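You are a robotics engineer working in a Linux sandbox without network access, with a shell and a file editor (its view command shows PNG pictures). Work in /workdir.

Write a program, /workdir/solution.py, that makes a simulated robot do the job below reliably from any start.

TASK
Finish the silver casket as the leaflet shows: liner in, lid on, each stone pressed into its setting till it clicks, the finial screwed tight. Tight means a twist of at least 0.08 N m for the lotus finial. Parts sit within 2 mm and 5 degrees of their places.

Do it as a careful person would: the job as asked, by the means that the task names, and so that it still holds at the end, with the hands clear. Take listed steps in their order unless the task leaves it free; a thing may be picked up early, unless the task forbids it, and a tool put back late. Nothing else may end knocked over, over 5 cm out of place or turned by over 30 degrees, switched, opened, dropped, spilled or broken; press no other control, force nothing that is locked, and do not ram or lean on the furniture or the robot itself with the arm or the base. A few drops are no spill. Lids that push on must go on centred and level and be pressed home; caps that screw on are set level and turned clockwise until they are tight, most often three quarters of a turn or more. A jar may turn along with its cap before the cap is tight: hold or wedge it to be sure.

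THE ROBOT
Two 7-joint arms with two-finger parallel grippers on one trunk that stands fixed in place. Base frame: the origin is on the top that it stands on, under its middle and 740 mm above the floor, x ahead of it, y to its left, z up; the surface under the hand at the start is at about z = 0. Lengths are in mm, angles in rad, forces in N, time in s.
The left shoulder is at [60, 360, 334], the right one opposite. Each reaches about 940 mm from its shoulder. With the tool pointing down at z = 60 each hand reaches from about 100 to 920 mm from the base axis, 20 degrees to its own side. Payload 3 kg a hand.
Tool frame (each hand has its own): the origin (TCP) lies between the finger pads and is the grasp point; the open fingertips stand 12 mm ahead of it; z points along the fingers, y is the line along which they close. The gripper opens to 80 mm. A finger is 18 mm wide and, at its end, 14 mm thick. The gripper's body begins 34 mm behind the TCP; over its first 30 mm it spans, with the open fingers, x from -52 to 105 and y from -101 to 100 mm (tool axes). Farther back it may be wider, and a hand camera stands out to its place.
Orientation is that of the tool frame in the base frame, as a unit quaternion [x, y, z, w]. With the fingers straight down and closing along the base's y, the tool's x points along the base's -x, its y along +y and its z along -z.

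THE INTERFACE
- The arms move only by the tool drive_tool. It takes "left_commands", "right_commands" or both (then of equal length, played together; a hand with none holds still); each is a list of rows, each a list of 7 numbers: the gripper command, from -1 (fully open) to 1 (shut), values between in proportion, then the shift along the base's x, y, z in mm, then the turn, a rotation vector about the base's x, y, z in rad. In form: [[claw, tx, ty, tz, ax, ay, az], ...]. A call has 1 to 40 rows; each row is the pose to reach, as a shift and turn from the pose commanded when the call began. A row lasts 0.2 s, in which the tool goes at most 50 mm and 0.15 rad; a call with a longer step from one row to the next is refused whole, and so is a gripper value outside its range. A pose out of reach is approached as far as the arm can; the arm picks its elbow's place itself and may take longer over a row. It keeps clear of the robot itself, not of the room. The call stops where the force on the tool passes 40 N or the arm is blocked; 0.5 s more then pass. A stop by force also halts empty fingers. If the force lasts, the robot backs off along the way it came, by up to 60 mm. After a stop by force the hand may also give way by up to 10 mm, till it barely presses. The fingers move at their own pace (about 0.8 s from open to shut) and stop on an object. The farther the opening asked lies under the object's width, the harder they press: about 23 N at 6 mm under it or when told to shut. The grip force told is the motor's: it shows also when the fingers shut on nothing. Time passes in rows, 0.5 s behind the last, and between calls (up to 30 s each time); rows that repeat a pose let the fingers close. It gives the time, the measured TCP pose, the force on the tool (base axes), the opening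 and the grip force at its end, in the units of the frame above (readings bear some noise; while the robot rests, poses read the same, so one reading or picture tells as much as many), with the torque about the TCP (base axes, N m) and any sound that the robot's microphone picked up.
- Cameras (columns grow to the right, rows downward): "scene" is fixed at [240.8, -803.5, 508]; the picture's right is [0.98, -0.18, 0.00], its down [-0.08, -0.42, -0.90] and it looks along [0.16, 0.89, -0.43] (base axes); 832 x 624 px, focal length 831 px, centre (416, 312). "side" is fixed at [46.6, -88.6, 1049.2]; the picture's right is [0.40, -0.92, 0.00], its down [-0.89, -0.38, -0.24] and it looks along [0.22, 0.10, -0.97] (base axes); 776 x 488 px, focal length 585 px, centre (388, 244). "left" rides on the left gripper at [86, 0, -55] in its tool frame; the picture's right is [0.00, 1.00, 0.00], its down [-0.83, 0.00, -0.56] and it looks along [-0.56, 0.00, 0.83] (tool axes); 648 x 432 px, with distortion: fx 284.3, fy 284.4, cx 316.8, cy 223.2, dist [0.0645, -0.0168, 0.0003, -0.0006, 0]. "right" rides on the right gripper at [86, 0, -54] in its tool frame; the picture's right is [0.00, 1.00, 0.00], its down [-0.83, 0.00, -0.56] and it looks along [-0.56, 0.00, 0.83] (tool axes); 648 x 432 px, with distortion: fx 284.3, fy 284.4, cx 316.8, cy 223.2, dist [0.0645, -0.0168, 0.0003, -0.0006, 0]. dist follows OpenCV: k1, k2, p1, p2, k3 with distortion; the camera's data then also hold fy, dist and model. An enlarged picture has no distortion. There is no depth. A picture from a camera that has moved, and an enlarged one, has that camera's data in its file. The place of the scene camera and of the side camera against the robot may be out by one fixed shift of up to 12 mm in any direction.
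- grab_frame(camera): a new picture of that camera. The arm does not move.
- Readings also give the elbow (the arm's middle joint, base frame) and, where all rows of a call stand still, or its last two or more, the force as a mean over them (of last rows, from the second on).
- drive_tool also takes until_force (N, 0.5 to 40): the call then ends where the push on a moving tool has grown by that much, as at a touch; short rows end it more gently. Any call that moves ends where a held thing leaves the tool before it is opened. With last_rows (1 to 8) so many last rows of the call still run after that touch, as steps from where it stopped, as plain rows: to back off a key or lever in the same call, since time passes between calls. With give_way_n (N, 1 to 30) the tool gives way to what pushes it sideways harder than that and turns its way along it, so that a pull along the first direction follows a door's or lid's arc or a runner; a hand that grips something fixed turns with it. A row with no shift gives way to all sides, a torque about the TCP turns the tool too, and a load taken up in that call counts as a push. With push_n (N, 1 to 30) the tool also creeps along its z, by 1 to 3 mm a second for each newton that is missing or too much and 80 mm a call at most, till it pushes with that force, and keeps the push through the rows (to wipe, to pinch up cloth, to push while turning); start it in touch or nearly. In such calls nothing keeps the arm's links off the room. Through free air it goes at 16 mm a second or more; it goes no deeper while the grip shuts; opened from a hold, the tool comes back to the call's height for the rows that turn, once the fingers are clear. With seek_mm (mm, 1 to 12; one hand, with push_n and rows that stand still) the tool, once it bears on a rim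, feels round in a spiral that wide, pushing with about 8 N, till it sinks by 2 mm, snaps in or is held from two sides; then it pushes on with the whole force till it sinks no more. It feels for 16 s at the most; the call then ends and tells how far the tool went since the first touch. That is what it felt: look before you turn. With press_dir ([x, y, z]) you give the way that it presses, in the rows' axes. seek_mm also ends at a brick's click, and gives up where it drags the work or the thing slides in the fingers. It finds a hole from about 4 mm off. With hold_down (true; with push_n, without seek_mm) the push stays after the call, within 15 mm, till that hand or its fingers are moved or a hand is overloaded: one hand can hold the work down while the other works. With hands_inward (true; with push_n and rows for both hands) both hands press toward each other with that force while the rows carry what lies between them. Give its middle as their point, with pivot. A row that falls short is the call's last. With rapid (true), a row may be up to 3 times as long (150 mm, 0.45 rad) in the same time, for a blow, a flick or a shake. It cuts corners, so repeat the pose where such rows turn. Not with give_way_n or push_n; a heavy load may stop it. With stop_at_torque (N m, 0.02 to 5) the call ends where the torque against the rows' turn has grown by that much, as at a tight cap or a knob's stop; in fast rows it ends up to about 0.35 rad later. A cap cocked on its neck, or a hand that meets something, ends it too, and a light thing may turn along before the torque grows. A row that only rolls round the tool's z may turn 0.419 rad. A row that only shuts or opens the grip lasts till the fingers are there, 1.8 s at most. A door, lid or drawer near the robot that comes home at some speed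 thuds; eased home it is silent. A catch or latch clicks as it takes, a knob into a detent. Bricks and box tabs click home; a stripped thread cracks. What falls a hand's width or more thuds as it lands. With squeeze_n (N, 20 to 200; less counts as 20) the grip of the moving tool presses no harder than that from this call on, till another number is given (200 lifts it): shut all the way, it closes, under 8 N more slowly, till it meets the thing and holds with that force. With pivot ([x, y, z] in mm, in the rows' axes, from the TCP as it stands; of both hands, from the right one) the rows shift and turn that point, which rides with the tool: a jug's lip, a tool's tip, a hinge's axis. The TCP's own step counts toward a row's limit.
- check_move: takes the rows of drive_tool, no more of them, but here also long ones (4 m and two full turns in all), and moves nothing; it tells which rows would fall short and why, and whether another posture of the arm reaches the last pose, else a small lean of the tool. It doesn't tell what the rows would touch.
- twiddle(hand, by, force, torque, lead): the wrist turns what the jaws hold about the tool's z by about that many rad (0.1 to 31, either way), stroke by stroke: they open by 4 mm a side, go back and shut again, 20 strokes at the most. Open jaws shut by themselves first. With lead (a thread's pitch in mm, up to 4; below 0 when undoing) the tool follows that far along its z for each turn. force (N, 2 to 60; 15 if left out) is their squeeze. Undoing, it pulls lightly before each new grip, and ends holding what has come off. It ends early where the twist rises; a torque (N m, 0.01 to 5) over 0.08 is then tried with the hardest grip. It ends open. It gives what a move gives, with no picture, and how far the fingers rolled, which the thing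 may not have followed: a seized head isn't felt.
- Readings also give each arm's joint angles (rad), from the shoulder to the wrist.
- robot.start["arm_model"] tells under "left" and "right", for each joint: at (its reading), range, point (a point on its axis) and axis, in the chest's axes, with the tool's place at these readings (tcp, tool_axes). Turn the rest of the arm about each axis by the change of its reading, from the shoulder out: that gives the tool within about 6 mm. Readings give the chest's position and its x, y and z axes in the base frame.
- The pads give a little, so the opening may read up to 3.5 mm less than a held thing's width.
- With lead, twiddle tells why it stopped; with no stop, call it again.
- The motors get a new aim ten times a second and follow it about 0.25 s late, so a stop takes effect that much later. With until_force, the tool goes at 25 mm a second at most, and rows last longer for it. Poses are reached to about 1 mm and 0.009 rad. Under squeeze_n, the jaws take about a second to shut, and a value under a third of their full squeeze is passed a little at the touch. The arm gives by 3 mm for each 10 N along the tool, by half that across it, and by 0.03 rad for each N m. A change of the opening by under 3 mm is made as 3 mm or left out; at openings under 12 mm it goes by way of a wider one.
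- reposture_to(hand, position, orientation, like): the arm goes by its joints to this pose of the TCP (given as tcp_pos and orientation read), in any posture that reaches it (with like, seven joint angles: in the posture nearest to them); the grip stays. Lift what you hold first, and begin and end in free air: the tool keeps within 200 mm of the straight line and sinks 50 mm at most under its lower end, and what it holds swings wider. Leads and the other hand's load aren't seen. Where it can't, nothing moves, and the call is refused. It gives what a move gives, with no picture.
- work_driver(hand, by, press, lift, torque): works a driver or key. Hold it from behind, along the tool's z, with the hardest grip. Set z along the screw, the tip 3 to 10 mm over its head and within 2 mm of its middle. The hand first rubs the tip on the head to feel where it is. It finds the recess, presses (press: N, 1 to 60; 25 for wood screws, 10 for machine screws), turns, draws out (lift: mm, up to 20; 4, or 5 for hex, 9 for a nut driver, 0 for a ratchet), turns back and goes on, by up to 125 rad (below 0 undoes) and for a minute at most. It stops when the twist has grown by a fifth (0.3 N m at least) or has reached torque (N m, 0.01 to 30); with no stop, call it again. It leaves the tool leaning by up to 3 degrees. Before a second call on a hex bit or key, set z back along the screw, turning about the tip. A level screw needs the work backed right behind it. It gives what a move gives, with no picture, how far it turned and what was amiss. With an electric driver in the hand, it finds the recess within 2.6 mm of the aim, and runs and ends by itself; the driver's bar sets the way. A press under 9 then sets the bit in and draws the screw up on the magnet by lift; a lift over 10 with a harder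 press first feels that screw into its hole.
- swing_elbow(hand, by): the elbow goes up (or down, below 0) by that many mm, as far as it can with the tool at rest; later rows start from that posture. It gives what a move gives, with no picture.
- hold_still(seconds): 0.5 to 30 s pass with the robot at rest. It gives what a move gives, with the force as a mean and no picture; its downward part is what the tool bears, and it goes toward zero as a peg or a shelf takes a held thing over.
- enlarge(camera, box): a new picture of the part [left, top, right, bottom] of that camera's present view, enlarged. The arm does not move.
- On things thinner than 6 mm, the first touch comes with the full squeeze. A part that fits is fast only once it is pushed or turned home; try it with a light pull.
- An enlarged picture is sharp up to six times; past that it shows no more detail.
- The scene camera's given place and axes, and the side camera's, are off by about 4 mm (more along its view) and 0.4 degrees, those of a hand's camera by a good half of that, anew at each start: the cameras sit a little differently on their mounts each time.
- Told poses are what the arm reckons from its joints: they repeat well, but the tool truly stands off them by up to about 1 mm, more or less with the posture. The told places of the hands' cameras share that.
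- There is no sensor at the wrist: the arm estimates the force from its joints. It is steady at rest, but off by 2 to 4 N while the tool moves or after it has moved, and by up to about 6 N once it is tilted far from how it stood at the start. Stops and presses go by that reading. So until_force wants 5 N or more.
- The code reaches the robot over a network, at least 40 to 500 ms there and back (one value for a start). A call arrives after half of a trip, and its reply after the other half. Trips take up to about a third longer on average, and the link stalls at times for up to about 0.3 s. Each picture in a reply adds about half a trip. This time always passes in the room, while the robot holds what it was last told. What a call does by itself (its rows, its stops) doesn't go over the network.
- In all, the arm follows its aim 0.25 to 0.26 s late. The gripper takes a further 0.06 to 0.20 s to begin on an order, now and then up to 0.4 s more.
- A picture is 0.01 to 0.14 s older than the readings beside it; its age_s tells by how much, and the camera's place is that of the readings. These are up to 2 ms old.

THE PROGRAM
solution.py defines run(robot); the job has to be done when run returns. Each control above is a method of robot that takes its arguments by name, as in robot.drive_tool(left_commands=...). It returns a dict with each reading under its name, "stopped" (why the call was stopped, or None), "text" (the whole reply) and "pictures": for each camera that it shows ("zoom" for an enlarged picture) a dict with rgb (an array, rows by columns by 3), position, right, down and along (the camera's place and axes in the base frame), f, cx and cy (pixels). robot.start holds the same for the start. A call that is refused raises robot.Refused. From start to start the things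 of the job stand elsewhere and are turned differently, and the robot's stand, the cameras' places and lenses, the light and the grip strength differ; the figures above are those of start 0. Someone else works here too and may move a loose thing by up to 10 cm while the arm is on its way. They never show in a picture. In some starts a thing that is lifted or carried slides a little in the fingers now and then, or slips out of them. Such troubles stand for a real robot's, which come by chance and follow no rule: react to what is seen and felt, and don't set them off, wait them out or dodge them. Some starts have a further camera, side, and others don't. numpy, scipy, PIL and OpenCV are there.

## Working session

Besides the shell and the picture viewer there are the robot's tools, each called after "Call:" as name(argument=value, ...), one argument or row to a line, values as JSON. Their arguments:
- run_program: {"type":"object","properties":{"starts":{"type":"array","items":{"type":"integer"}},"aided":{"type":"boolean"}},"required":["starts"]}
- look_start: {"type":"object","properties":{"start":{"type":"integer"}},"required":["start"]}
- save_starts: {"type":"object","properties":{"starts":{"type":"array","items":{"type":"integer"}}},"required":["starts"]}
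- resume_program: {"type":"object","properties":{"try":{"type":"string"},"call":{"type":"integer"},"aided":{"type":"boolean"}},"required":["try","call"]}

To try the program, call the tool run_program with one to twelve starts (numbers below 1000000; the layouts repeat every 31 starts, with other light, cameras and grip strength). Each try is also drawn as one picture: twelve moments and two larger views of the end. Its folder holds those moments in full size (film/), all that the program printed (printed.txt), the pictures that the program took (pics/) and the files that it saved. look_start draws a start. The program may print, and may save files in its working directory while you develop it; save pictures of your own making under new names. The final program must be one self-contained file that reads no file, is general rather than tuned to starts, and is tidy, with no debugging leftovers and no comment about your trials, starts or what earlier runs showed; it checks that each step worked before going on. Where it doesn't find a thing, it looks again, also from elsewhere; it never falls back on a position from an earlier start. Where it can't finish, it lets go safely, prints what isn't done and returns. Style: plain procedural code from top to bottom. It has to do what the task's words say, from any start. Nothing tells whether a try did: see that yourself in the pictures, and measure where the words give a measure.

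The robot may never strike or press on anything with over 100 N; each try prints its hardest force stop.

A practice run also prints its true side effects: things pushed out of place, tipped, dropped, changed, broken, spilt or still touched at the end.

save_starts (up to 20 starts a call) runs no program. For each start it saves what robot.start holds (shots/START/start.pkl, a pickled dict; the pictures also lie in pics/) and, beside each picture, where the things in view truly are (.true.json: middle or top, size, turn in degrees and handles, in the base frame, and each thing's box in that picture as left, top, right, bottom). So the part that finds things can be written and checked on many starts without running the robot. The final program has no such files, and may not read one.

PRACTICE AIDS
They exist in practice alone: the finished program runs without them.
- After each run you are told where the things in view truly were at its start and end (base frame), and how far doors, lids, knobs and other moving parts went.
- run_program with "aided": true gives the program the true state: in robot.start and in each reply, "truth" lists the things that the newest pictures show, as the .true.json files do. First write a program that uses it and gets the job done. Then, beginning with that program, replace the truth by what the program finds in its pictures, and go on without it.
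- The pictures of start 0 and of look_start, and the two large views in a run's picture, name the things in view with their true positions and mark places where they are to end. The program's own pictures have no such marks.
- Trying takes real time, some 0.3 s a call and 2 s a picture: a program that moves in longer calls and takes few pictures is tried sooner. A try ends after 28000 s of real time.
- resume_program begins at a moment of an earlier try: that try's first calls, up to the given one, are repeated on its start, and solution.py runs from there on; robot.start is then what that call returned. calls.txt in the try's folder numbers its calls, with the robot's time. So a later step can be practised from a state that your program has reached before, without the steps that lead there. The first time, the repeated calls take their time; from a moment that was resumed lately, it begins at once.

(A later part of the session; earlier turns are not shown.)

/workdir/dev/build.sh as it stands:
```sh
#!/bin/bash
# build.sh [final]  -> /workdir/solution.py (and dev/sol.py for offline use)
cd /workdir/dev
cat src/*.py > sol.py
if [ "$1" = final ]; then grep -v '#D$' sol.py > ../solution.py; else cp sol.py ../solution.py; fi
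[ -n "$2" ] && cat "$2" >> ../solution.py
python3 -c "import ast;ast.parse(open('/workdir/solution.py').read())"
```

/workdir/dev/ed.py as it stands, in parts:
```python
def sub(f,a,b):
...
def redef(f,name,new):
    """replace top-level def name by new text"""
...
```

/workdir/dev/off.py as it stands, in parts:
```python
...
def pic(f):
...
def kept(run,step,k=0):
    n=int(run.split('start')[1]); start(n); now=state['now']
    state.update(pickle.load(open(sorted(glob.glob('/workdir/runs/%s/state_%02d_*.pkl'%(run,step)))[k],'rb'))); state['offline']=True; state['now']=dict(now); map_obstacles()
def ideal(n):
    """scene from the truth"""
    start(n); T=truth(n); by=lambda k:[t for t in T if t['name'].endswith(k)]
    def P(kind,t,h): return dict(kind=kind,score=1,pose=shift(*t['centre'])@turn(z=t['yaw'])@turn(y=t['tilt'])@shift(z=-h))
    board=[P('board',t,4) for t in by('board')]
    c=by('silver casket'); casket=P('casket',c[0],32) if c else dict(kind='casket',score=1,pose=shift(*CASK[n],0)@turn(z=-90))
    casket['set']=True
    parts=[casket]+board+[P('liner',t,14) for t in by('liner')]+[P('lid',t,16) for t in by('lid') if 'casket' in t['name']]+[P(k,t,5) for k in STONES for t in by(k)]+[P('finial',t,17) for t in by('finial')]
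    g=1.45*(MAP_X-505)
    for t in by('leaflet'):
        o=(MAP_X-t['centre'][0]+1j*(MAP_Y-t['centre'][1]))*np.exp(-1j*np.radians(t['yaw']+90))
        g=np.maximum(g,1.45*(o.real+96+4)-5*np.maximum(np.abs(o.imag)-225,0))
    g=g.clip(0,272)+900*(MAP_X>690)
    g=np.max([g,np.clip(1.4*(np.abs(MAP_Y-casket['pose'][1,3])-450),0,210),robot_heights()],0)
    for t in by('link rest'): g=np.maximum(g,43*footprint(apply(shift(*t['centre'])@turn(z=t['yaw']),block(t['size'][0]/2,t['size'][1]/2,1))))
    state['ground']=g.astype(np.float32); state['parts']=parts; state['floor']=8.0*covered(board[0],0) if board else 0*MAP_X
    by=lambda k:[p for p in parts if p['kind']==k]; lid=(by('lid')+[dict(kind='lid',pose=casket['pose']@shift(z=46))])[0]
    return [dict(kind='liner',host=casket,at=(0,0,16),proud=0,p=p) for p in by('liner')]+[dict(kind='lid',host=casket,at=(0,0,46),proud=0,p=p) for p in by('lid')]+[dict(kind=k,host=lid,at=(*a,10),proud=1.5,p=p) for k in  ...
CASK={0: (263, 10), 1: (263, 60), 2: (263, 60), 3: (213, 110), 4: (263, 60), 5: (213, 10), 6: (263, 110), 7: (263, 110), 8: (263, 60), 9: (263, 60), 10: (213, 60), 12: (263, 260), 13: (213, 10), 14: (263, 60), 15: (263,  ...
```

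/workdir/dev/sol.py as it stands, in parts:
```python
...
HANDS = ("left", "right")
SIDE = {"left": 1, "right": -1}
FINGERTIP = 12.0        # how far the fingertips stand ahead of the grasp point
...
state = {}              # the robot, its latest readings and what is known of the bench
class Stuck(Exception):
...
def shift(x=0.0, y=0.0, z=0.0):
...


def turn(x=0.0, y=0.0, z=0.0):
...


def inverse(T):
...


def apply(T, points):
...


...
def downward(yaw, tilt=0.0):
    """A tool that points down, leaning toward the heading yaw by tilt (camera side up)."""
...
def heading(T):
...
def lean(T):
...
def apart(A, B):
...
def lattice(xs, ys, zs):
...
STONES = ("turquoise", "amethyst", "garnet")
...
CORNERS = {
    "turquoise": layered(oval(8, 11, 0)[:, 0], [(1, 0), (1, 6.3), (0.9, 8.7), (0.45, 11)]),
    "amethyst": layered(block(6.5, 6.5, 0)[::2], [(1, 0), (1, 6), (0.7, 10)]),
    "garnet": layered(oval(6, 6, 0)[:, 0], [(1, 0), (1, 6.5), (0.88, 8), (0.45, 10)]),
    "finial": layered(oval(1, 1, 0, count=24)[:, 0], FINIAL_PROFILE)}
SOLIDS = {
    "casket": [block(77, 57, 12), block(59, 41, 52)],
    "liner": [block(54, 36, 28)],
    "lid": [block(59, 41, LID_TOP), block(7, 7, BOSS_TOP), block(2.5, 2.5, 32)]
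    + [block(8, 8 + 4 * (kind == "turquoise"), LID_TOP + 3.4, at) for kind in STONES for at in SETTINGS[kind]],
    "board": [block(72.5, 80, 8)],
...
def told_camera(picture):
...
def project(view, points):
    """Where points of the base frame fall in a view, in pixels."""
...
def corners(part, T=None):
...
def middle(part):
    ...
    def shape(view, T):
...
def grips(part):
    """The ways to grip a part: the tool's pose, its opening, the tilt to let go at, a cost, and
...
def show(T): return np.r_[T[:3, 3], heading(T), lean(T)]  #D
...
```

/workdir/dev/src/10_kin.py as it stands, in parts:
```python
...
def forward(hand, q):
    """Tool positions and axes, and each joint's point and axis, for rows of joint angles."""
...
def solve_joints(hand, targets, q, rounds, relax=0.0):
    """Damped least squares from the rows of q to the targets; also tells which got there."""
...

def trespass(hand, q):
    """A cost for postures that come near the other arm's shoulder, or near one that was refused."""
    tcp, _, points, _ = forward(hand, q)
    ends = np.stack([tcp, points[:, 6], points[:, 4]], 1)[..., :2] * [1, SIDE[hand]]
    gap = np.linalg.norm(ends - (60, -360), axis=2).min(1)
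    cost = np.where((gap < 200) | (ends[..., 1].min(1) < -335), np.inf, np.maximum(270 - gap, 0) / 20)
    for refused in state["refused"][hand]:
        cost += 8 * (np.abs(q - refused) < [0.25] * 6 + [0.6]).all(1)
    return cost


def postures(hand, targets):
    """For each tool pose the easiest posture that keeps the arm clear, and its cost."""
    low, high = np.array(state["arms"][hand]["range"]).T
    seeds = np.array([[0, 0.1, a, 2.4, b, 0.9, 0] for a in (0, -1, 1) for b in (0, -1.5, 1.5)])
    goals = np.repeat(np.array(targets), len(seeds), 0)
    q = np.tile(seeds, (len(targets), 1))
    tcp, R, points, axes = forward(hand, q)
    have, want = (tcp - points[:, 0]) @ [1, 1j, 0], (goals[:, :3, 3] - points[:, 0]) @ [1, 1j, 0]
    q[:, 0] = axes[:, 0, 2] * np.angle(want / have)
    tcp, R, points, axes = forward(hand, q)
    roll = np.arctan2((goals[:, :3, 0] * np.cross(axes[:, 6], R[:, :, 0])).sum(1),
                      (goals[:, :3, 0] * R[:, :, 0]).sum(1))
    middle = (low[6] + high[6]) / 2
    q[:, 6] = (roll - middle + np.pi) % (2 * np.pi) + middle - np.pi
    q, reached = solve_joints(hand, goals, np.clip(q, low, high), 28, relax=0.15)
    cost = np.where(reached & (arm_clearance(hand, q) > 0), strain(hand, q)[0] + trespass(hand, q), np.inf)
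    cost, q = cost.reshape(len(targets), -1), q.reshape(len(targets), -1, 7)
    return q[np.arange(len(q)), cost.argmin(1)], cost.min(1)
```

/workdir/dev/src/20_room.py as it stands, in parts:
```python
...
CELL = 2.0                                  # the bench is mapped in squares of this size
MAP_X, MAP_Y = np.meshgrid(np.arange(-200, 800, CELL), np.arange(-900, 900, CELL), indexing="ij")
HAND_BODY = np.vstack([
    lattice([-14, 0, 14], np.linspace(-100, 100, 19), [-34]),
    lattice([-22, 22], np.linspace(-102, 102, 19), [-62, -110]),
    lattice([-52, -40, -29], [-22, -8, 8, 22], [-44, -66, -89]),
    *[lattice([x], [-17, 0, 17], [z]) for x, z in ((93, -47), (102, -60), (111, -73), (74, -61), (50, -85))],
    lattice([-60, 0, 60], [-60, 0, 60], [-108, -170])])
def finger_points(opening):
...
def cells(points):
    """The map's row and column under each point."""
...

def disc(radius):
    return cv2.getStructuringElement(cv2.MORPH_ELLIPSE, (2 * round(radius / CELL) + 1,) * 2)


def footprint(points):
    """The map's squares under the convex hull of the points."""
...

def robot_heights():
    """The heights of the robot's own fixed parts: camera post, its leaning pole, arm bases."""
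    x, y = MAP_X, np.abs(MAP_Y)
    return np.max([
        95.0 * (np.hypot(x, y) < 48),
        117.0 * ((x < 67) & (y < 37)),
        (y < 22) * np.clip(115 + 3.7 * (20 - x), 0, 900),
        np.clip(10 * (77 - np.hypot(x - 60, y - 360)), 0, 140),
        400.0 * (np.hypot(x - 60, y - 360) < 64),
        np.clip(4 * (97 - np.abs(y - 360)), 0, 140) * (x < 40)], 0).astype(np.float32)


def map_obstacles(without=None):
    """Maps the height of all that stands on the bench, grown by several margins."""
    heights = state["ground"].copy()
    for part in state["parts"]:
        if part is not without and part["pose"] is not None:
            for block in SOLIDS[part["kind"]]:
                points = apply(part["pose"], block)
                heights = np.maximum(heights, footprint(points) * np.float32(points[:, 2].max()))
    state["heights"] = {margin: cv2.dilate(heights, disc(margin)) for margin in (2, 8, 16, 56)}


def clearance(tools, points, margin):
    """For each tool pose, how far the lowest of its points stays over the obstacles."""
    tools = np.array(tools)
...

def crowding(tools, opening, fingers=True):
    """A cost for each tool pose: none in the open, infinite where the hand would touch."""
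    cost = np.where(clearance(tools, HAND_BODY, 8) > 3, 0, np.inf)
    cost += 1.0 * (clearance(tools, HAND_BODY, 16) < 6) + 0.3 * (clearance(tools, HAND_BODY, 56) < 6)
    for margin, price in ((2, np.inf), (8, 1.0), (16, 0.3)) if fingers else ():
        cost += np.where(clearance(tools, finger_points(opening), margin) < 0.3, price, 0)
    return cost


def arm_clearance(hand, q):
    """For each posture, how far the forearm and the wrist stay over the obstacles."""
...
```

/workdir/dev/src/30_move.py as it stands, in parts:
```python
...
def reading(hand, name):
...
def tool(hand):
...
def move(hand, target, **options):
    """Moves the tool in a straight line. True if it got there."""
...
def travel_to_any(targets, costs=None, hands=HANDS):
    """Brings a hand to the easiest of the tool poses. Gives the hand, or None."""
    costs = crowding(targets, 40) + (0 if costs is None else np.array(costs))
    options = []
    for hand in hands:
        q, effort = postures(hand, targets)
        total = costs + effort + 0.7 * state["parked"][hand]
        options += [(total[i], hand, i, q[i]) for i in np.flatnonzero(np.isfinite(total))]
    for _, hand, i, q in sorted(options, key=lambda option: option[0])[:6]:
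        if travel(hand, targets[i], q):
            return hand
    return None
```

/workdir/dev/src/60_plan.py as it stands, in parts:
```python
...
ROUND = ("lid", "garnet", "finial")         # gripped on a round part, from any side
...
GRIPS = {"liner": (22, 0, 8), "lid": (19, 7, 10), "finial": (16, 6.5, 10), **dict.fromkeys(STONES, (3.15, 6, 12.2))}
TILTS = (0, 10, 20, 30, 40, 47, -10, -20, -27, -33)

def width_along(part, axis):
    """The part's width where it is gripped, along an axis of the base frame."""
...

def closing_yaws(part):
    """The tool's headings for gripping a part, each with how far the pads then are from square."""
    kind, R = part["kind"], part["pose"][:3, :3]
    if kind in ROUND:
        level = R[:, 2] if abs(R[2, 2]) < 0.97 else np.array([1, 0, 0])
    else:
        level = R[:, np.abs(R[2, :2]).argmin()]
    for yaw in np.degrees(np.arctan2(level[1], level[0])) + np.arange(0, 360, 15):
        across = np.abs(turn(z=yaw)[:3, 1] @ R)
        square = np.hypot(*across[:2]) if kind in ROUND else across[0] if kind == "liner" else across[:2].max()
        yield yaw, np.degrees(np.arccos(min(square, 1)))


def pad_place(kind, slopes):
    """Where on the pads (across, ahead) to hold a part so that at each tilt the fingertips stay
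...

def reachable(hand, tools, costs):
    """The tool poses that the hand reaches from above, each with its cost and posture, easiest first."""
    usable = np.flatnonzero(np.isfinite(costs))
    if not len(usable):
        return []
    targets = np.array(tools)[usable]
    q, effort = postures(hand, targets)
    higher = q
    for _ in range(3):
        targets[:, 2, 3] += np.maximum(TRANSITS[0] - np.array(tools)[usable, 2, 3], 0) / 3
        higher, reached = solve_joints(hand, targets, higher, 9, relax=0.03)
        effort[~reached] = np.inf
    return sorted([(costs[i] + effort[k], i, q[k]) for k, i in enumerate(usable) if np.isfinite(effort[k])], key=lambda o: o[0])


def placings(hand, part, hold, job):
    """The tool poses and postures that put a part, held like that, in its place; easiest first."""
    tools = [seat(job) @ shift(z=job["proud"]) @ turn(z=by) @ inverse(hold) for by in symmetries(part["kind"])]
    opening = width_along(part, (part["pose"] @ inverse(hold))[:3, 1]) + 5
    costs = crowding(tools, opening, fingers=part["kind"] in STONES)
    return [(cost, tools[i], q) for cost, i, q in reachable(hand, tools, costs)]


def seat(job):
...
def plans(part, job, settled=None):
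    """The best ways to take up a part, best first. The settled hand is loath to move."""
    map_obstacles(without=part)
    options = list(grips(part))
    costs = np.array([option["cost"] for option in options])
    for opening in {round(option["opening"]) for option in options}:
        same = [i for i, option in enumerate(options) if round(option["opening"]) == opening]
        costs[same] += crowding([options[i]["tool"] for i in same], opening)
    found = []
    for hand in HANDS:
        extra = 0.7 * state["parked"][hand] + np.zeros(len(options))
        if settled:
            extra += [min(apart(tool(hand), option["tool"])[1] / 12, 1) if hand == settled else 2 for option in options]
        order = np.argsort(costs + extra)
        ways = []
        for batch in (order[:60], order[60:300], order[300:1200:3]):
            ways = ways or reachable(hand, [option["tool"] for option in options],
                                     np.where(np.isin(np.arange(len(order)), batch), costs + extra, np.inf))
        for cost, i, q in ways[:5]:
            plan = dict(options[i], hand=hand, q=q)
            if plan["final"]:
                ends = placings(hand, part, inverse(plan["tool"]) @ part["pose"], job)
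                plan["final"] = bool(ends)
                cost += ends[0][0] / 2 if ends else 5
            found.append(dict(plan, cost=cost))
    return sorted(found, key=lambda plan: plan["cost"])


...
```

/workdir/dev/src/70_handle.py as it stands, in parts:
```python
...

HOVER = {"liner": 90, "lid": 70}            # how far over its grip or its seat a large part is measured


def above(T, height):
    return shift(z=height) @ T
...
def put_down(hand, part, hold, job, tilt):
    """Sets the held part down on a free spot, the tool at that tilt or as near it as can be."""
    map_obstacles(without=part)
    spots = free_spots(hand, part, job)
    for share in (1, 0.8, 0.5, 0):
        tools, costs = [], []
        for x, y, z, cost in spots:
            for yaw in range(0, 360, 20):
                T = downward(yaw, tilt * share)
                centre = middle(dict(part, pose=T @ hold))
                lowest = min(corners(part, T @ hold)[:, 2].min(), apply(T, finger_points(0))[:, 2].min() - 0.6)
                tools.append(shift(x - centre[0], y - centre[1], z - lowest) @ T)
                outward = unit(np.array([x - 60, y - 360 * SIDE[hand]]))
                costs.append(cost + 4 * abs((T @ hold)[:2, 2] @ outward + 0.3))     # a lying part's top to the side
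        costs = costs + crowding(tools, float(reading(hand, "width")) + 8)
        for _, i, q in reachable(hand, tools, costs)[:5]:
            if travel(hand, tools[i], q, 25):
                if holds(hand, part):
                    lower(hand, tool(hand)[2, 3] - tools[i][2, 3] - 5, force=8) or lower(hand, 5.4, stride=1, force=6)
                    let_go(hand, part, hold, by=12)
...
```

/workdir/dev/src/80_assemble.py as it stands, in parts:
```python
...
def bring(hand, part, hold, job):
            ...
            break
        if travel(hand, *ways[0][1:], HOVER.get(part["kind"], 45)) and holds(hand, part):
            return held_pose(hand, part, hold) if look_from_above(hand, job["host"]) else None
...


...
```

```bash
cd /workdir/dev; sed -i 's/11:(213,60)/11:(263,60)/' off.py; python3 - <<'E'
from ed import *
redef('20_room.py','robot_heights','''
def robot_heights():
    """The heights of the robot's own fixed parts: camera post, its leaning pole, arm bases."""
    x, y = MAP_X, np.abs(MAP_Y)
    shoulder = np.hypot(np.maximum(x - 60, 0), y - 360)
    return np.max([
        45.0 * (np.hypot(x, y) < 52),
        62.0 * ((x < 36) & (y < 36)),
        116.0 * ((x < 70) & (y < 28)),
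        (y < 22) * np.clip(115 + 3.7 * (20 - x), 0, 900),
        142.0 * (shoulder < 101),
        400.0 * (shoulder < 70)], 0).astype(np.float32)
''')
redef('20_room.py','map_obstacles','''
def map_obstacles(without=None):
    """Maps the height of all that stands on the bench, grown by several margins."""
    heights = state["ground"].copy()
    for part in state["parts"]:
        if part is not without:
            for solid in SOLIDS[part["kind"]]:
                points = apply(part["pose"], solid)
                heights = np.maximum(heights, footprint(points) * np.float32(points[:, 2].max()))
    state["heights"] = {margin: cv2.dilate(heights, disc(margin)) for margin in (2, 4, 8)}
    for margin in range(16, 89, 8):
        state["heights"][margin] = cv2.dilate(state["heights"][margin - 8], disc(8))
''')
redef('20_room.py','disc','''
def disc(radius):
    steps = np.arange(-round(radius / CELL), round(radius / CELL) + 1) * CELL
    return (np.hypot(steps[:, None], steps) < radius + 0.9).astype(np.uint8)
''')
redef('20_room.py','crowding','''
def crowding(tools, opening, fingers=True):
    """A cost for each tool pose: none in the open, infinite where the hand would touch."""
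    cost = np.where(clearance(tools, HAND_BODY, 4) > 2.5, 0, np.inf)
    for margin, price in ((8, 2.0), (16, 1.0), (56, 0.3)):
        cost += price * (clearance(tools, HAND_BODY, margin) < 6)
    for margin, price in ((2, np.inf), (8, 1.0), (16, 0.3)) if fingers else ():
        cost += np.where(clearance(tools, finger_points(opening), margin) < 0.3, price, 0)
    return cost
''')
redef('20_room.py','arm_clearance','''
def arm_clearance(hand, q, margin=48):
    """For each posture, how far the forearm and the wrist stay over the obstacles."""
    points = forward(hand, q)[2]
    elbow, wrist, flange = points[:, 3], points[:, 4], points[:, 6]
    balls = np.stack([flange] + [wrist + k * (elbow - wrist) for k in (-0.05, 0.1, 0.25, 0.4)], 1)
    spare = (balls[..., 2] - 56 - state["heights"][margin][cells(balls)]).min(1)
    return np.minimum(spare, elbow[:, 2] - 330)
''')
redef('10_kin.py','trespass','''
def trespass(hand, q):
    """A cost for postures that come near the other arm's shoulder, or near one that was refused."""
    wrist = forward(hand, q)[2][:, [4, 6]]
    gap = np.linalg.norm(wrist - state["chest"] - (60, -360 * SIDE[hand], 0), axis=2).min(1)
    cost = np.where(gap < 230, np.inf, np.maximum(290 - gap, 0) / 20)
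    for refused in state["refused"][hand]:
        cost += 6 * (np.abs(q - refused) < [0.2] * 6 + [0.6]).all(1)
    return cost
''')
redef('60_plan.py','reachable','''
def reachable(hand, tools, costs, height):
    """The tool poses that the hand reaches from that height over them, easiest first: the cost,
    the number of the pose and the posture at that height."""
    usable = np.flatnonzero(np.isfinite(costs))
    if not len(usable):
        return []
    targets = np.array(tools)[usable]
    q, effort = postures(hand, shift(z=height) @ targets)
    lower_q, reached = solve_joints(hand, targets, q, 10, relax=0.03)
    effort[~reached | (arm_clearance(hand, lower_q) < 0)] = np.inf
    return sorted([(costs[i] + effort[k], i, q[k]) for k, i in enumerate(usable) if np.isfinite(effort[k])], key=lambda o: o[0])
''')
sub('60_plan.py','reachable(hand, tools, costs)]','reachable(hand, tools, costs, HOVER[part["kind"]])]')
sub('60_plan.py','costs + extra, np.inf))','costs + extra, np.inf), HOVER[part["kind"]])')
sub('60_plan.py','TILTS = (','''HOVER = {"liner": 90, "lid": 70, **dict.fromkeys(CORNERS, 45)}     # a part is measured from that high over its grip
TILTS = (''')
sub('70_handle.py','''HOVER = {"liner": 90, "lid": 70}            # how far over its grip or its seat a large part is measured


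''','')
sub('70_handle.py','HOVER.get(part["kind"], 45)','HOVER[part["kind"]]')
sub('70_handle.py','reachable(hand, tools, costs)[:5]','reachable(hand, tools, costs, 25)[:5]')
sub('80_assemble.py','HOVER.get(part["kind"], 45)','HOVER[part["kind"]]')
E
./build.sh; cat > t_plan.py <<'E'
from off import *
import sys
for n in [int(a) for a in sys.argv[1:]] or range(31):
    out=[]; jobs=ideal(n); t0=time.time()
    for j in jobs:
        P=plans(j['p'],j); o=P[0] if P else None
        if not o or o['cost']>4 or not o['final']: out.append(j['kind'][:3]+str(tuple(middle(j['p'])[:2].round().astype(int).tolist())).replace(' ','')+(':NONE' if not o else ':%s%.1f%s'%(o['hand'][0],o['cost'],'' if o['final'] else '(%d>%d)'%(round(np.degrees(np.arcsin(o['tool'][2,0]))),o['after']))))
        j['p']['pose']=seat(j)
    print(n,'%.0fs'%(time.time()-t0),' '.join(out),flush=True)
E
(python3 t_plan.py $(seq 0 2 30) > /tmp/pa & python3 t_plan.py $(seq 1 2 30) > /tmp/pb; wait); sort -n /tmp/pa /tmp/pb
```

```text
0 4s tur(335,-256):l17.2(-20>47) ame(92,-72):l6.1(-10>-10) gar(176,-38):l4.8 fin(138,-94):l12.5(0>0)
1 3s lin(119,74):r5.3(20>20) lid(261,318):r5.5(30>30) ame(202,-249):l5.8(-20>-20) gar(100,-200):l6.2(40>40) gar(275,160):r5.3(20>20) fin(122,-83):l6.6(-27>47)
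2 3s lid(376,370):r4.6(10>10) fin(265,183):r12.6(10>10)
3 3s lid(311,413):r6.5(-10>-10) tur(250,-210):l4.3(0>0) tur(309,73):r4.7(10>10) gar(80,220):r8.8(-27>-27) gar(14,-153):l5.1(-10>-10) fin(359,-98):l6.7(-27>47)
4 3s lin(161,211):r7.1(30>30) gar(81,-109):l5.4(0>0) fin(153,12):r14.0(0>0)
5 3s tur(380,101):r4.4(0>0) ame(91,-80):l7.0(-10>-10) fin(363,-251):l12.6(0>0)
6 3s lin(254,347):l8.2(47>47) tur(227,2):r4.8(0>0) ame(455,-55):l7.1(30>30) ame(134,-172):l4.8(-10>-10) fin(443,71):r16.1(0>0)
7 4s lin(79,176):r8.5(40>40) lid(267,350):r5.6(30>30) gar(353,135):r4.7(10>10) gar(316,-28):l8.0(47>-10) fin(425,-15):l14.8(0>0)
8 3s lid(186,365):NONE tur(234,201):r5.3(0>0) ame(357,47):l6.2(47>47) gar(142,-153):l5.4(0>0) fin(162,68):r15.3(10>10)
9 3s gar(108,-206):l6.2(40>40) fin(242,-83):l13.6(30>30)
10 2s lin(24,152):r9.0(20>20) lid(240,392):r6.3(40>40) tur(203,-42):l8.8(20>20) ame(103,28):NONE gar(131,130):r5.0(10>10) gar(89,-226):r9.0(47>47) gar(108,-120):l5.4(0>0) fin(294,223):r5.8(-33>47)
11 2s tur(224,-267):l5.5(-20>-20) tur(112,11):r7.5(-27>-27) ame(159,19):r7.5(10>10) fin(392,180):r12.3(0>0)
12 3s lin(373,397):r4.7(-10>-10) lid(125,552):l6.4(47>47) tur(262,132):r4.3(0>0) ame(267,383):l7.4(47>47) gar(416,51):r6.5(20>20) gar(374,305):r5.3(0>0) fin(174,217):NONE
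13 4s tur(245,-315):l6.5(-10>-10) ame(335,-206):l16.6(-10>47) fin(376,-67):l12.3(0>0)
14 3s tur(142,90):r5.8(0>0) tur(354,111):r4.7(10>10) ame(141,-18):l7.4(0>0) fin(257,-35):l13.3(20>20)
15 4s tur(209,-123):l4.4(0>0) fin(121,-171):l13.7(20>20)
16 3s tur(287,199):r4.6(10>10) ame(118,-4):l6.2(-20>-20) gar(185,38):r6.8(20>20) fin(343,-228):l6.7(-27>47)
17 3s lid(198,275):r6.2(47>47) tur(134,15):r8.0(0>0) gar(488,-138):l5.0(-10>-10) gar(245,-245):l6.2(0>0) fin(387,-219):l9.4(-33>47)
18 3s lid(231,372):r6.1(47>47) tur(172,-179):l5.1(-10>-10) tur(362,-6):l4.4(0>0) ame(176,280):r9.9(-27>-27) gar(226,-125):l5.0(0>0) fin(307,-49):l6.1(-33>47)
19 3s lin(99,152):r5.6 lid(214,372):r6.5(47>47) tur(154,-192):l5.5(-20>-20) fin(435,-126):l6.3(47>-33)
20 3s lin(164,190):r4.3 tur(123,-46):l5.4 gar(256,-291):l4.1 fin(218,-306):l17.7(47>47)
21 3s tur(35,-107):l4.7(-10>-10) ame(123,101):r5.3(20>20) ame(427,-211):r4.0 fin(173,-250):l14.4(-20>-20)
22 3s lin(227,329):r9.5(40>40) lid(143,490):l7.9(47>47) tur(119,179):r5.4 tur(163,203):r5.2 gar(476,-69):l6.0(-10>-10) fin(391,313):r15.2(10>10)
23 3s lid(235,357):r5.9(40>40) tur(130,-173):l5.2(-10>-10) ame(185,-237):l4.0 fin(166,-54):l13.8(0>0)
24 3s tur(354,27):r5.6(30>30) ame(187,-230):l5.7(30>30) gar(125,-22):l5.3(-20>-20) fin(391,-175):l12.3(0>0)
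25 3s tur(213,290):r7.3(-20>-20) ame(360,112):r7.6(-20>-20) ame(93,-113):l4.4(0>0) gar(26,91):r5.0(-20>-20) fin(240,-96):l7.0(47>-33)
26 3s lin(103,109):NONE lid(250,366):r5.8(47>47) tur(393,-13):r4.9 ame(418,25):r5.5(30>30) fin(139,-59):l13.7(40>40)
27 3s lid(197,355):r8.1(47>47) tur(411,147):r4.3(0>0) tur(163,45):r6.1(10>10) ame(149,197):r5.5(30>30) gar(85,5):NONE gar(242,-112):r4.7 fin(63,-126):l12.7(0>0)
28 4s lin(425,551):l4.8(10>10) lid(102,658):l6.1(10>10) tur(345,194):r4.5(20>0) tur(252,335):r8.4(40>40) ame(64,217):r7.9(47>47) ame(383,427):l5.4(20>20) gar(454,464):l5.7(0>0) gar(417,454):l6.2(0>0) gar(167,518):l7.2(47>47) gar(260,136):r5.0(0>0) fin(392,156):r7.7(40>-33)
29 3s tur(133,165):r4.9(-10>-10) tur(239,-218):l6.3(-20>-20) gar(193,-149):r12.7(40>-10) fin(293,208):r6.2(-33>47)
30 2s lid(207,346):r6.7(47>47) tur(92,14):NONE tur(160,-287):NONE gar(218,-321):l10.9(-20>-20) fin(260,-316):l6.3(-33>47)
```

```bash
cd /workdir/dev; cat > t_why.py <<'E'
from off import *
import sys
def why(n,kind,xy):
    jobs=ideal(n)
    for j in jobs:
        if j['kind']==kind and np.hypot(*(middle(j['p'])[:2]-xy))<5: break
        j['p']['pose']=seat(j)
    map_obstacles(without=j['p']); G=list(grips(j['p'])); tl=[g['tool'] for g in G]
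    b=clearance(tl,HAND_BODY,4); f=np.array([clearance([g['tool']],finger_points(g['opening']),2)[0] for g in G])
    ok=(b>2.5)&(f>.3)
    print(n,kind,show(j['p']['pose']),len(G),'body ok',(b>2.5).sum(),'fing ok',(f>.3).sum(),'both',ok.sum(),'best body',b[f>.3].max() if (f>.3).any() else None)
    for i in np.flatnonzero(ok)[:8]:
        T=tl[i]; print('    yaw',round((heading(T)+180)%360),'tilt',round(np.degrees(np.arcsin(T[2,0]))),[postures(h,[T,shift(z=HOVER[kind])@T])[1] for h in HANDS])
    h=state['heights'][2]; im=cv2.applyColorMap((np.sqrt(h/150).clip(0,1)*255).astype(np.uint8),cv2.COLORMAP_TURBO)
    i,k=cells(middle(j['p'])); m=footprint(corners(j['p'])); im[m]=255
    return cv2.resize(im[max(i-80,0):i+80,k-80:k+80][::-1,::-1],(400,400),interpolation=0)
if __name__=='__main__':
    ims=[why(*a) for a in [(8,'lid',(186,365)),(10,'amethyst',(103,28)),(12,'finial',(174,217)),(26,'liner',(103,109)),(27,'garnet',(85,5)),(30,'turquoise',(92,14)),(30,'turquoise',(160,-287))]]
    cv2.imwrite('../v/a.png',np.vstack([np.hstack(ims[:4]),np.hstack(ims[4:]+[0*ims[0]])]))
E
python3 t_why.py
```

```text
8 lid [ 186.  365.    0. -103.    0.] 240 body ok 1 fing ok 57 both 1 best body 17.405101146508706
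    yaw 180 tilt -33 [array([inf, inf]), array([2.49,  inf])]
10 amethyst [103.  28.   0. -57.   0.] 288 body ok 0 fing ok 179 both 0 best body -21.062832951794732
12 finial [165.24 231.57  10.   -59.    90.  ] 738 body ok 13 fing ok 340 both 0 best body -9.086978402902012
26 liner [103. 109.   0.  64.   0.] 20 body ok 0 fing ok 20 both 0 best body -56.962831425915816
27 garnet [ 85.   5.   0. 106.   0.] 288 body ok 0 fing ok 13 both 0 best body -0.302831412128711
30 turquoise [92. 14.  1. 86.  0.] 288 body ok 0 fing ok 66 both 0 best body -11.9045011767181
30 turquoise [ 160. -287.    1.  123.    0.] 288 body ok 0 fing ok 55 both 0 best body -25.30283141212871
```

View /workdir/v/a.png

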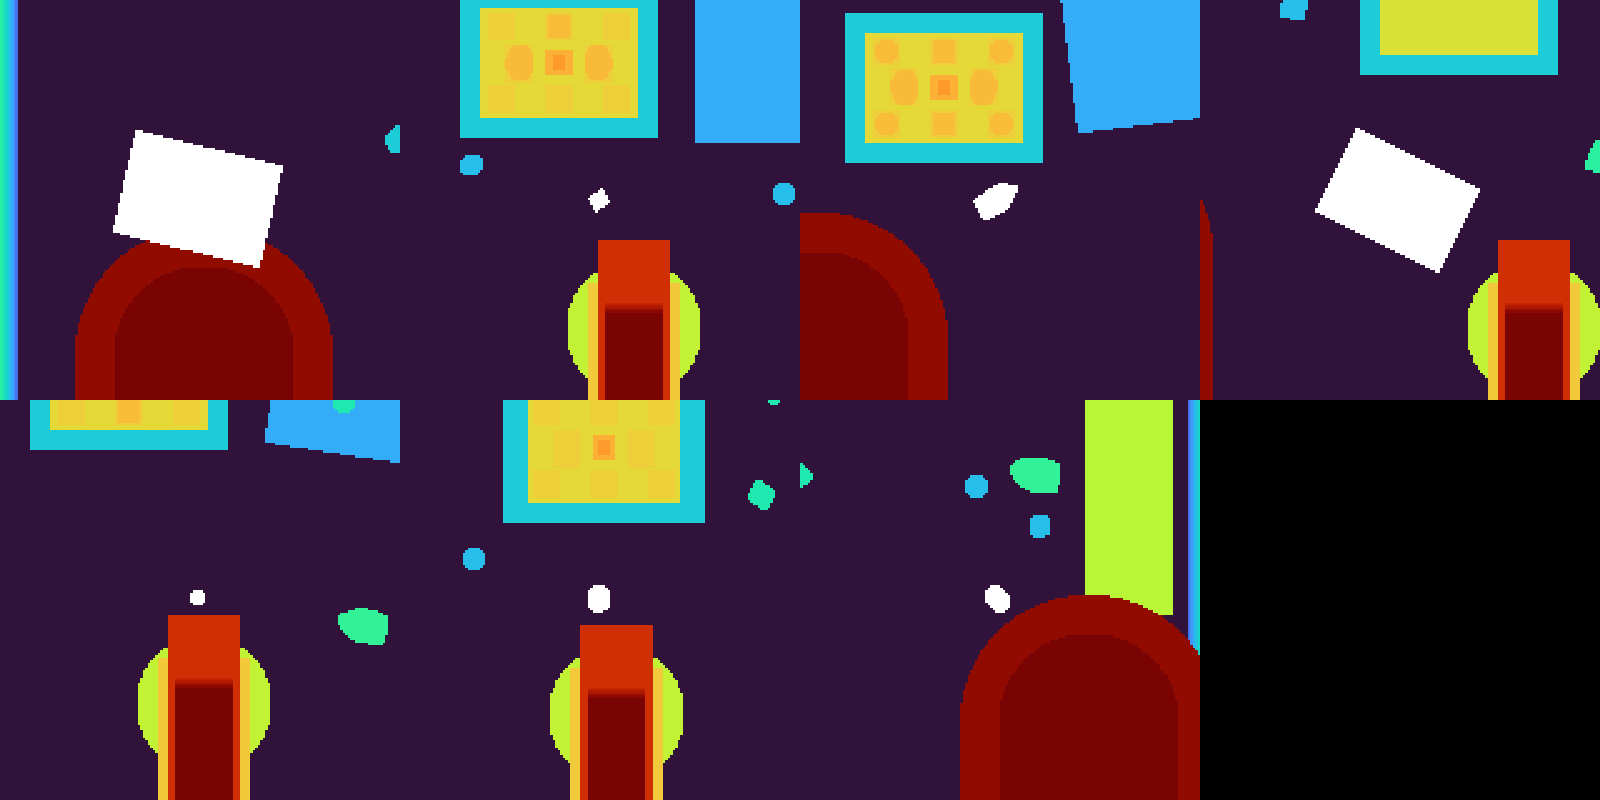

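```bash
cd /workdir/dev; python3 - <<'E'
from off import *
ims=[]
for n in (0,5,10,27,30,20):
    for cam in ('scene',):
        c=pic('/workdir/shots/%d/pics/000_%s.png'%(n,cam)); v=dict(c,camera=told_camera(c))
        im=c['rgb'][:,:,::-1].copy(); k=3
        u=project(v,np.array([30,0,80.])); 
        if not(0<u[0]<im.shape[1] and 0<u[1]<im.shape[0]): print(n,'out',u); continue
        im=cv2.resize(cv2.getRectSubPix(im,(200,200),tuple(u)),None,fx=k,fy=k,interpolation=cv2.INTER_CUBIC)
        im=(255*(im/255.)**.7).astype(np.uint8)
        for p in lattice([70],[-28,28],[95,116]): 
            w=(project(v,p)-u+100)*k; cv2.circle(im,tuple(w.round().astype(int).tolist()),2,(0,255,0),-1)
        ims.append(im)
ims+=[0*ims[0]]*6
cv2.imwrite('../v/a.png',np.vstack([np.hstack(ims[:3]),np.hstack(ims[3:6])]))
E
```

```text
(no output)
```

View /workdir/v/a.png

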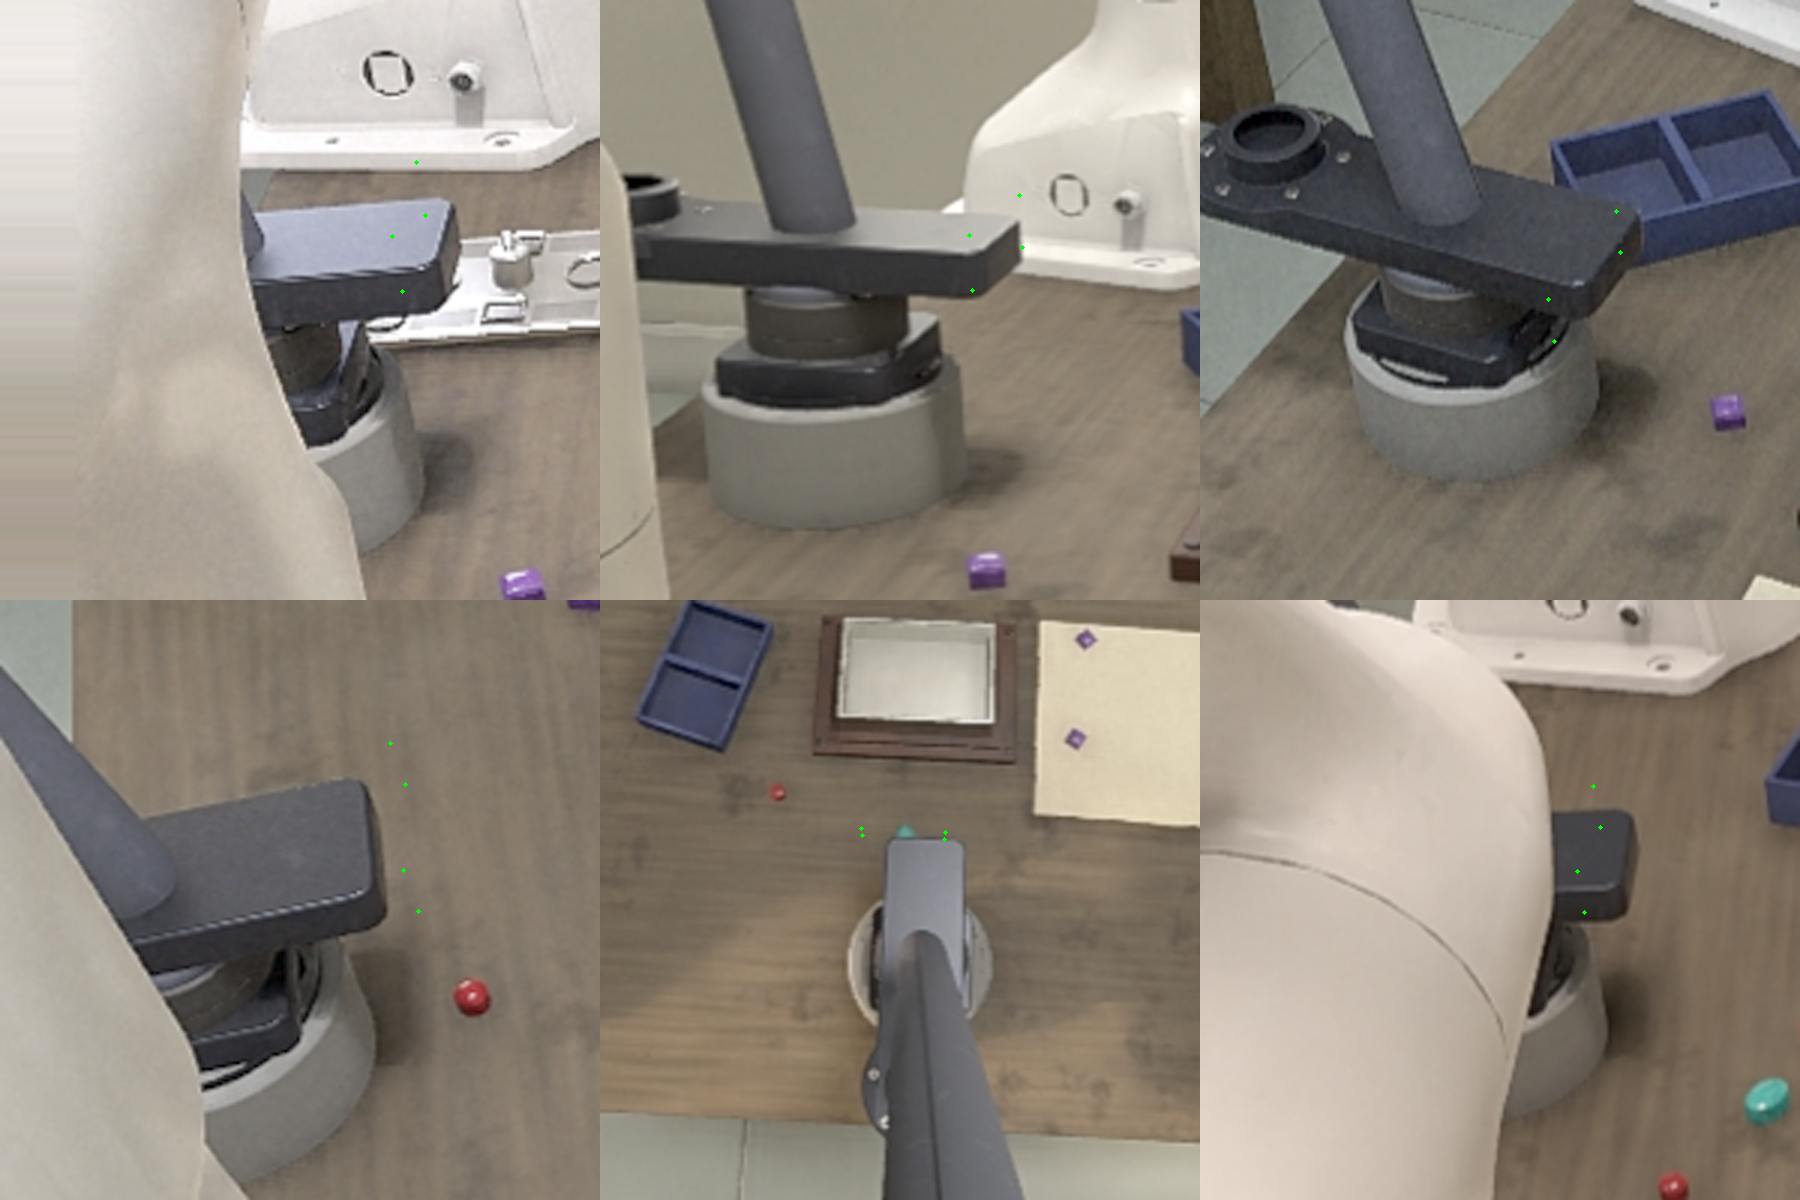

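```bash
cd /workdir/dev; python3 - <<'E'
from ed import *
redef('20_room.py','finger_points','''
def finger_points(opening, shutting=False):
    """Points round the fingers, or round all that they sweep as they shut."""
    across = np.arange(opening / 2 + 14.5, 3 if shutting else opening / 2, -4.65)
    tip = lattice(np.linspace(-9, 9, 5), across, [FINGERTIP, 4, -6])
    root = lattice([-10, 0, 10], opening / 2 + np.array([14, 20, 26]), [-22])
    return np.vstack([tip, root, tip * [1, -1, 1], root * [1, -1, 1]])
''')
redef('20_room.py','crowding','''
def crowding(tools, points, prices):
    """A cost for each tool pose: the prices of the margins within which its points come near a thing."""
    return sum(np.where(clearance(tools, points, margin) < spare, price, 0) for margin, spare, price in prices)


def body_crowding(tools):
    return crowding(tools, HAND_BODY, ((2, 2.5, np.inf), (4, 4, 3), (8, 6, 2), (16, 6, 1), (56, 6, 0.3)))


def finger_crowding(tools, opening, shutting=False):
    return crowding(tools, finger_points(opening, shutting), ((2, 0.3, np.inf), (8, 0.3, 1), (16, 0.3, 0.3)))
''')
sub('30_move.py','costs = crowding(targets, 40) + (0 if costs is None else np.array(costs))','costs = body_crowding(targets) + (0 if costs is None else np.array(costs))')
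sub('60_plan.py','costs = crowding(tools, opening, fingers=part["kind"] in STONES)','costs = body_crowding(tools) + (finger_crowding(tools, opening) if part["kind"] in STONES else 0)')
sub('70_handle.py','costs = costs + crowding(tools, float(reading(hand, "width")) + 8)','costs = costs + body_crowding(tools) + finger_crowding(tools, float(reading(hand, "width")) + 12)')
sub('60_plan.py','TILTS = (0, 10, 20, 30, 40, 47, -10, -20, -27, -33)','TILTS = (0, 10, 20, 30, 40, 47, 55, -10, -20, -27, -33)')
redef('60_plan.py','closing_yaws','''
def closing_yaws(part, step):
    """The tool's headings for gripping a part, each with how far the pads then are from square."""
    kind, R = part["kind"], part["pose"][:3, :3]
    if kind in ROUND:
        level = R[:, 2] if abs(R[2, 2]) < 0.97 else np.array([1, 0, 0])
    else:
        level = R[:, np.abs(R[2, :2]).argmin()]
    for yaw in np.degrees(np.arctan2(level[1], level[0])) + np.arange(0, 360, step):
        across = np.abs(turn(z=yaw)[:3, 1] @ R)
        square = np.hypot(*across[:2]) if kind in ROUND else across[0] if kind == "liner" else across[:2].max()
        yield yaw, np.degrees(np.arccos(min(square, 1)))
''')
redef('60_plan.py','grips','''
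def grips(part, yaw_step):
    """The ways to grip a part: the tool's pose, its opening, the tilt to let go at, a cost, and
    whether the part can go straight to its place like that."""
    kind, T = part["kind"], part["pose"]
    point = apply(T, (0, 0, GRIPS[kind][0]))
    offsets, upright = corners(part) - point, lean(T) < 8
    for yaw, skew in closing_yaws(part, yaw_step):
        axis = turn(z=yaw)[:3, 1]
        if kind == "liner" and skew > 16:
            continue
        lengthwise = kind != "turquoise" or abs(axis @ T[:3, 1]) > 0.7
        opening = width_along(part, axis) + (10 if kind in CORNERS else 20)
        for tilt in TILTS:
            for after in [tilt] if upright else TILTS:
                spin = turn(*axis * (after - tilt))[:3, :3]
                leaning = np.degrees(np.arccos(np.clip(spin[2] @ T[:3, 2], -1, 1)))
                if kind == "finial" and leaning > 17 and after != tilt:
                    continue
                for gap in (2.7, 1.3, 3.8) if kind in CORNERS else (0,):
                    rooms = [-(offsets @ up).min() - gap if gap else 14 if kind == "liner" else 5 for up in ((0, 0, 1), spin[2])]
                    across, ahead = pad_place(kind, zip((tilt, after), rooms))
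                    final = upright and tilt == 0 and skew < 3 and lengthwise and gap in (0, 2.7)
                    cost = skew / 12 + (abs(tilt) + abs(after)) / 60 + 0.4 * (tilt < -25) + 0.4 * (after < -25) + 0.5 * (gap > 3)
                    if not upright:
                        cost += max(leaning - 10, 0) / 10 + 2 * (not lengthwise) + 0.6 * max(ahead - 9, 0)
                    if ahead < GRIPS[kind][2] + (gap > 3):
                        yield dict(tool=shift(*point) @ downward(yaw, tilt) @ shift(-across, 0, -ahead),
                                   opening=opening, after=after, final=final, cost=cost + 4 * (not final))


def off_centre_grips(part):
    """Grips beside a hemmed-in part, where one closing finger sweeps it over the level floor to the other."""
    floor = corners(part)[:, 2].min()
    for grip in grips(part, 7.5):
        for share in (0, 0.5, -0.5, 1, -1):
            offset = share * (82 - max(grip["opening"], 20)) / 2
            T = grip["tool"] @ shift(y=offset)
            if abs(state["heights"][2][cells(T[:3, 3])] - floor) < 3:
                yield dict(grip, tool=T, opening=min(grip["opening"] + 2 * abs(offset), 80), final=False,
                           cost=grip["cost"] + 4 * grip["final"] + 2 * abs(share))
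''')
redef('60_plan.py','plans','''
def ranked(part, job, options, settled):
    """The best few of the grips, each with the hand and the posture for it. The settled hand is loath to move."""
    tools = np.array([option["tool"] for option in options])
    openings = np.array([np.ceil(option["opening"] / 2) * 2 for option in options])
    costs = np.array([option["cost"] for option in options]) + body_crowding(tools)
    costs[clearance(shift(z=HOVER[part["kind"]] / 2) @ tools, HAND_BODY, 2) < 0] = np.inf
    for opening in set(openings[np.isfinite(costs)]):
        same = np.isfinite(costs) & (openings == opening)
        costs[same] += finger_crowding(tools[same], opening, shutting=True)
    found = []
    for hand in HANDS:
        extra = 0.7 * state["parked"][hand] + np.zeros(len(options))
        if settled:
            extra += [min(apart(tool(hand), T)[1] / 12, 1) if hand == settled else 2 for T in tools]
        order = np.argsort(costs + extra)
        ways = []
        for batch in (order[:60], order[60:240], order[240:1200:4]):
            if not ways or ways[0][0] > (costs + extra)[batch].min(initial=np.inf) + 2:
                ways += reachable(hand, tools, np.where(np.isin(np.arange(len(order)), batch), costs + extra, np.inf), HOVER[part["kind"]])
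                ways.sort(key=lambda way: way[0])
        for cost, i, q in ways[:5]:
            plan = dict(options[i], hand=hand, q=q)
            if plan["final"]:
                ends = placings(hand, part, inverse(plan["tool"]) @ part["pose"], job)
                plan["final"] = bool(ends)
                cost += ends[0][0] / 2 if ends else 5
            found.append(dict(plan, cost=cost))
    return sorted(found, key=lambda plan: plan["cost"])


def best_plan(part, job, settled=None):
    """The best way to take up a part; None if there is none."""
    map_obstacles(without=part)
    options = list(grips(part, 15))
    found = ranked(part, job, options, settled)
    if not found or found[0]["cost"] > min(option["cost"] for option in options) + 12:
        found += ranked(part, job, options[:1] + list(off_centre_grips(part)), settled)
    return min(found, key=lambda plan: plan["cost"], default=None)
''')
s=open('t_plan.py').read().replace("P=plans(j['p'],j); o=P[0] if P else None","o=best_plan(j['p'],j)").replace("o['cost']>4 or not o['final']","o['cost']>7.5").replace("o['after']))))","o['after']))+('w%d'%o['opening'] if o['opening']>45 else '')))")
open('t_plan.py','w').write(s)
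E
./build.sh; (python3 t_plan.py $(seq 0 2 30) > /tmp/pa & python3 t_plan.py $(seq 1 2 30) > /tmp/pb; wait); sort -n /tmp/pa /tmp/pb
```

```text
0 4s tur(335,-256):l16.6(-10>55) fin(138,-94):l8.7(-27>55)
1 3s 
2 3s fin(265,183):r12.6(10>10)
3 3s gar(80,220):r8.8(-27>-27)
4 4s fin(153,12):r14.0(0>0)
5 4s fin(363,-251):l12.6(0>0)
6 3s lin(254,347):l8.2(47>47) fin(443,71):r16.1(0>0)
7 4s lin(79,176):r8.5(40>40) gar(316,-28):l7.8(-10>55) fin(425,-15):l14.8(0>0)
8 3s lid(186,365):l9.2(55>55) fin(162,68):r15.3(10>10)
9 4s fin(242,-83):l13.6(30>30)
10 3s lin(24,152):r9.0(20>20) tur(203,-42):l8.8(20>20) ame(103,28):r12.4(10>10)w80 gar(89,-226):r9.0(47>47)
11 2s fin(392,180):r12.3(0>0)
12 4s fin(174,217):r20.8(0>0)w80
13 4s ame(335,-206):l16.2(-20>55) fin(376,-67):l11.7(-27>55)
14 3s fin(257,-35):l13.3(20>20)
15 4s fin(121,-171):l13.7(20>20)
16 3s 
17 3s tur(134,15):r8.5(0>0) fin(387,-219):l8.2(-27>55)
18 3s ame(176,280):r9.9(-27>-27)
19 3s 
20 3s fin(218,-306):l17.7(47>47)
21 3s fin(173,-250):l14.4(-20>-20)
22 3s lin(227,329):r8.9(40>40) tur(163,203):r8.2 fin(391,313):l12.3(-33>55)
23 4s fin(166,-54):l13.8(0>0)
24 3s fin(391,-175):l12.3(0>0)
25 3s ame(360,112):r7.6(-20>-20)
26 3s fin(139,-59):l13.7(40>40)
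27 3s gar(85,5):NONE fin(63,-126):l12.7(0>0)
28 4s tur(252,335):r8.4(40>40) ame(64,217):r8.2(47>47)
29 4s gar(193,-149):r12.7(40>-10)
30 3s tur(92,14):NONE tur(160,-287):l13.2(-33>-33)w80 gar(218,-321):l10.9(-20>-20)
```

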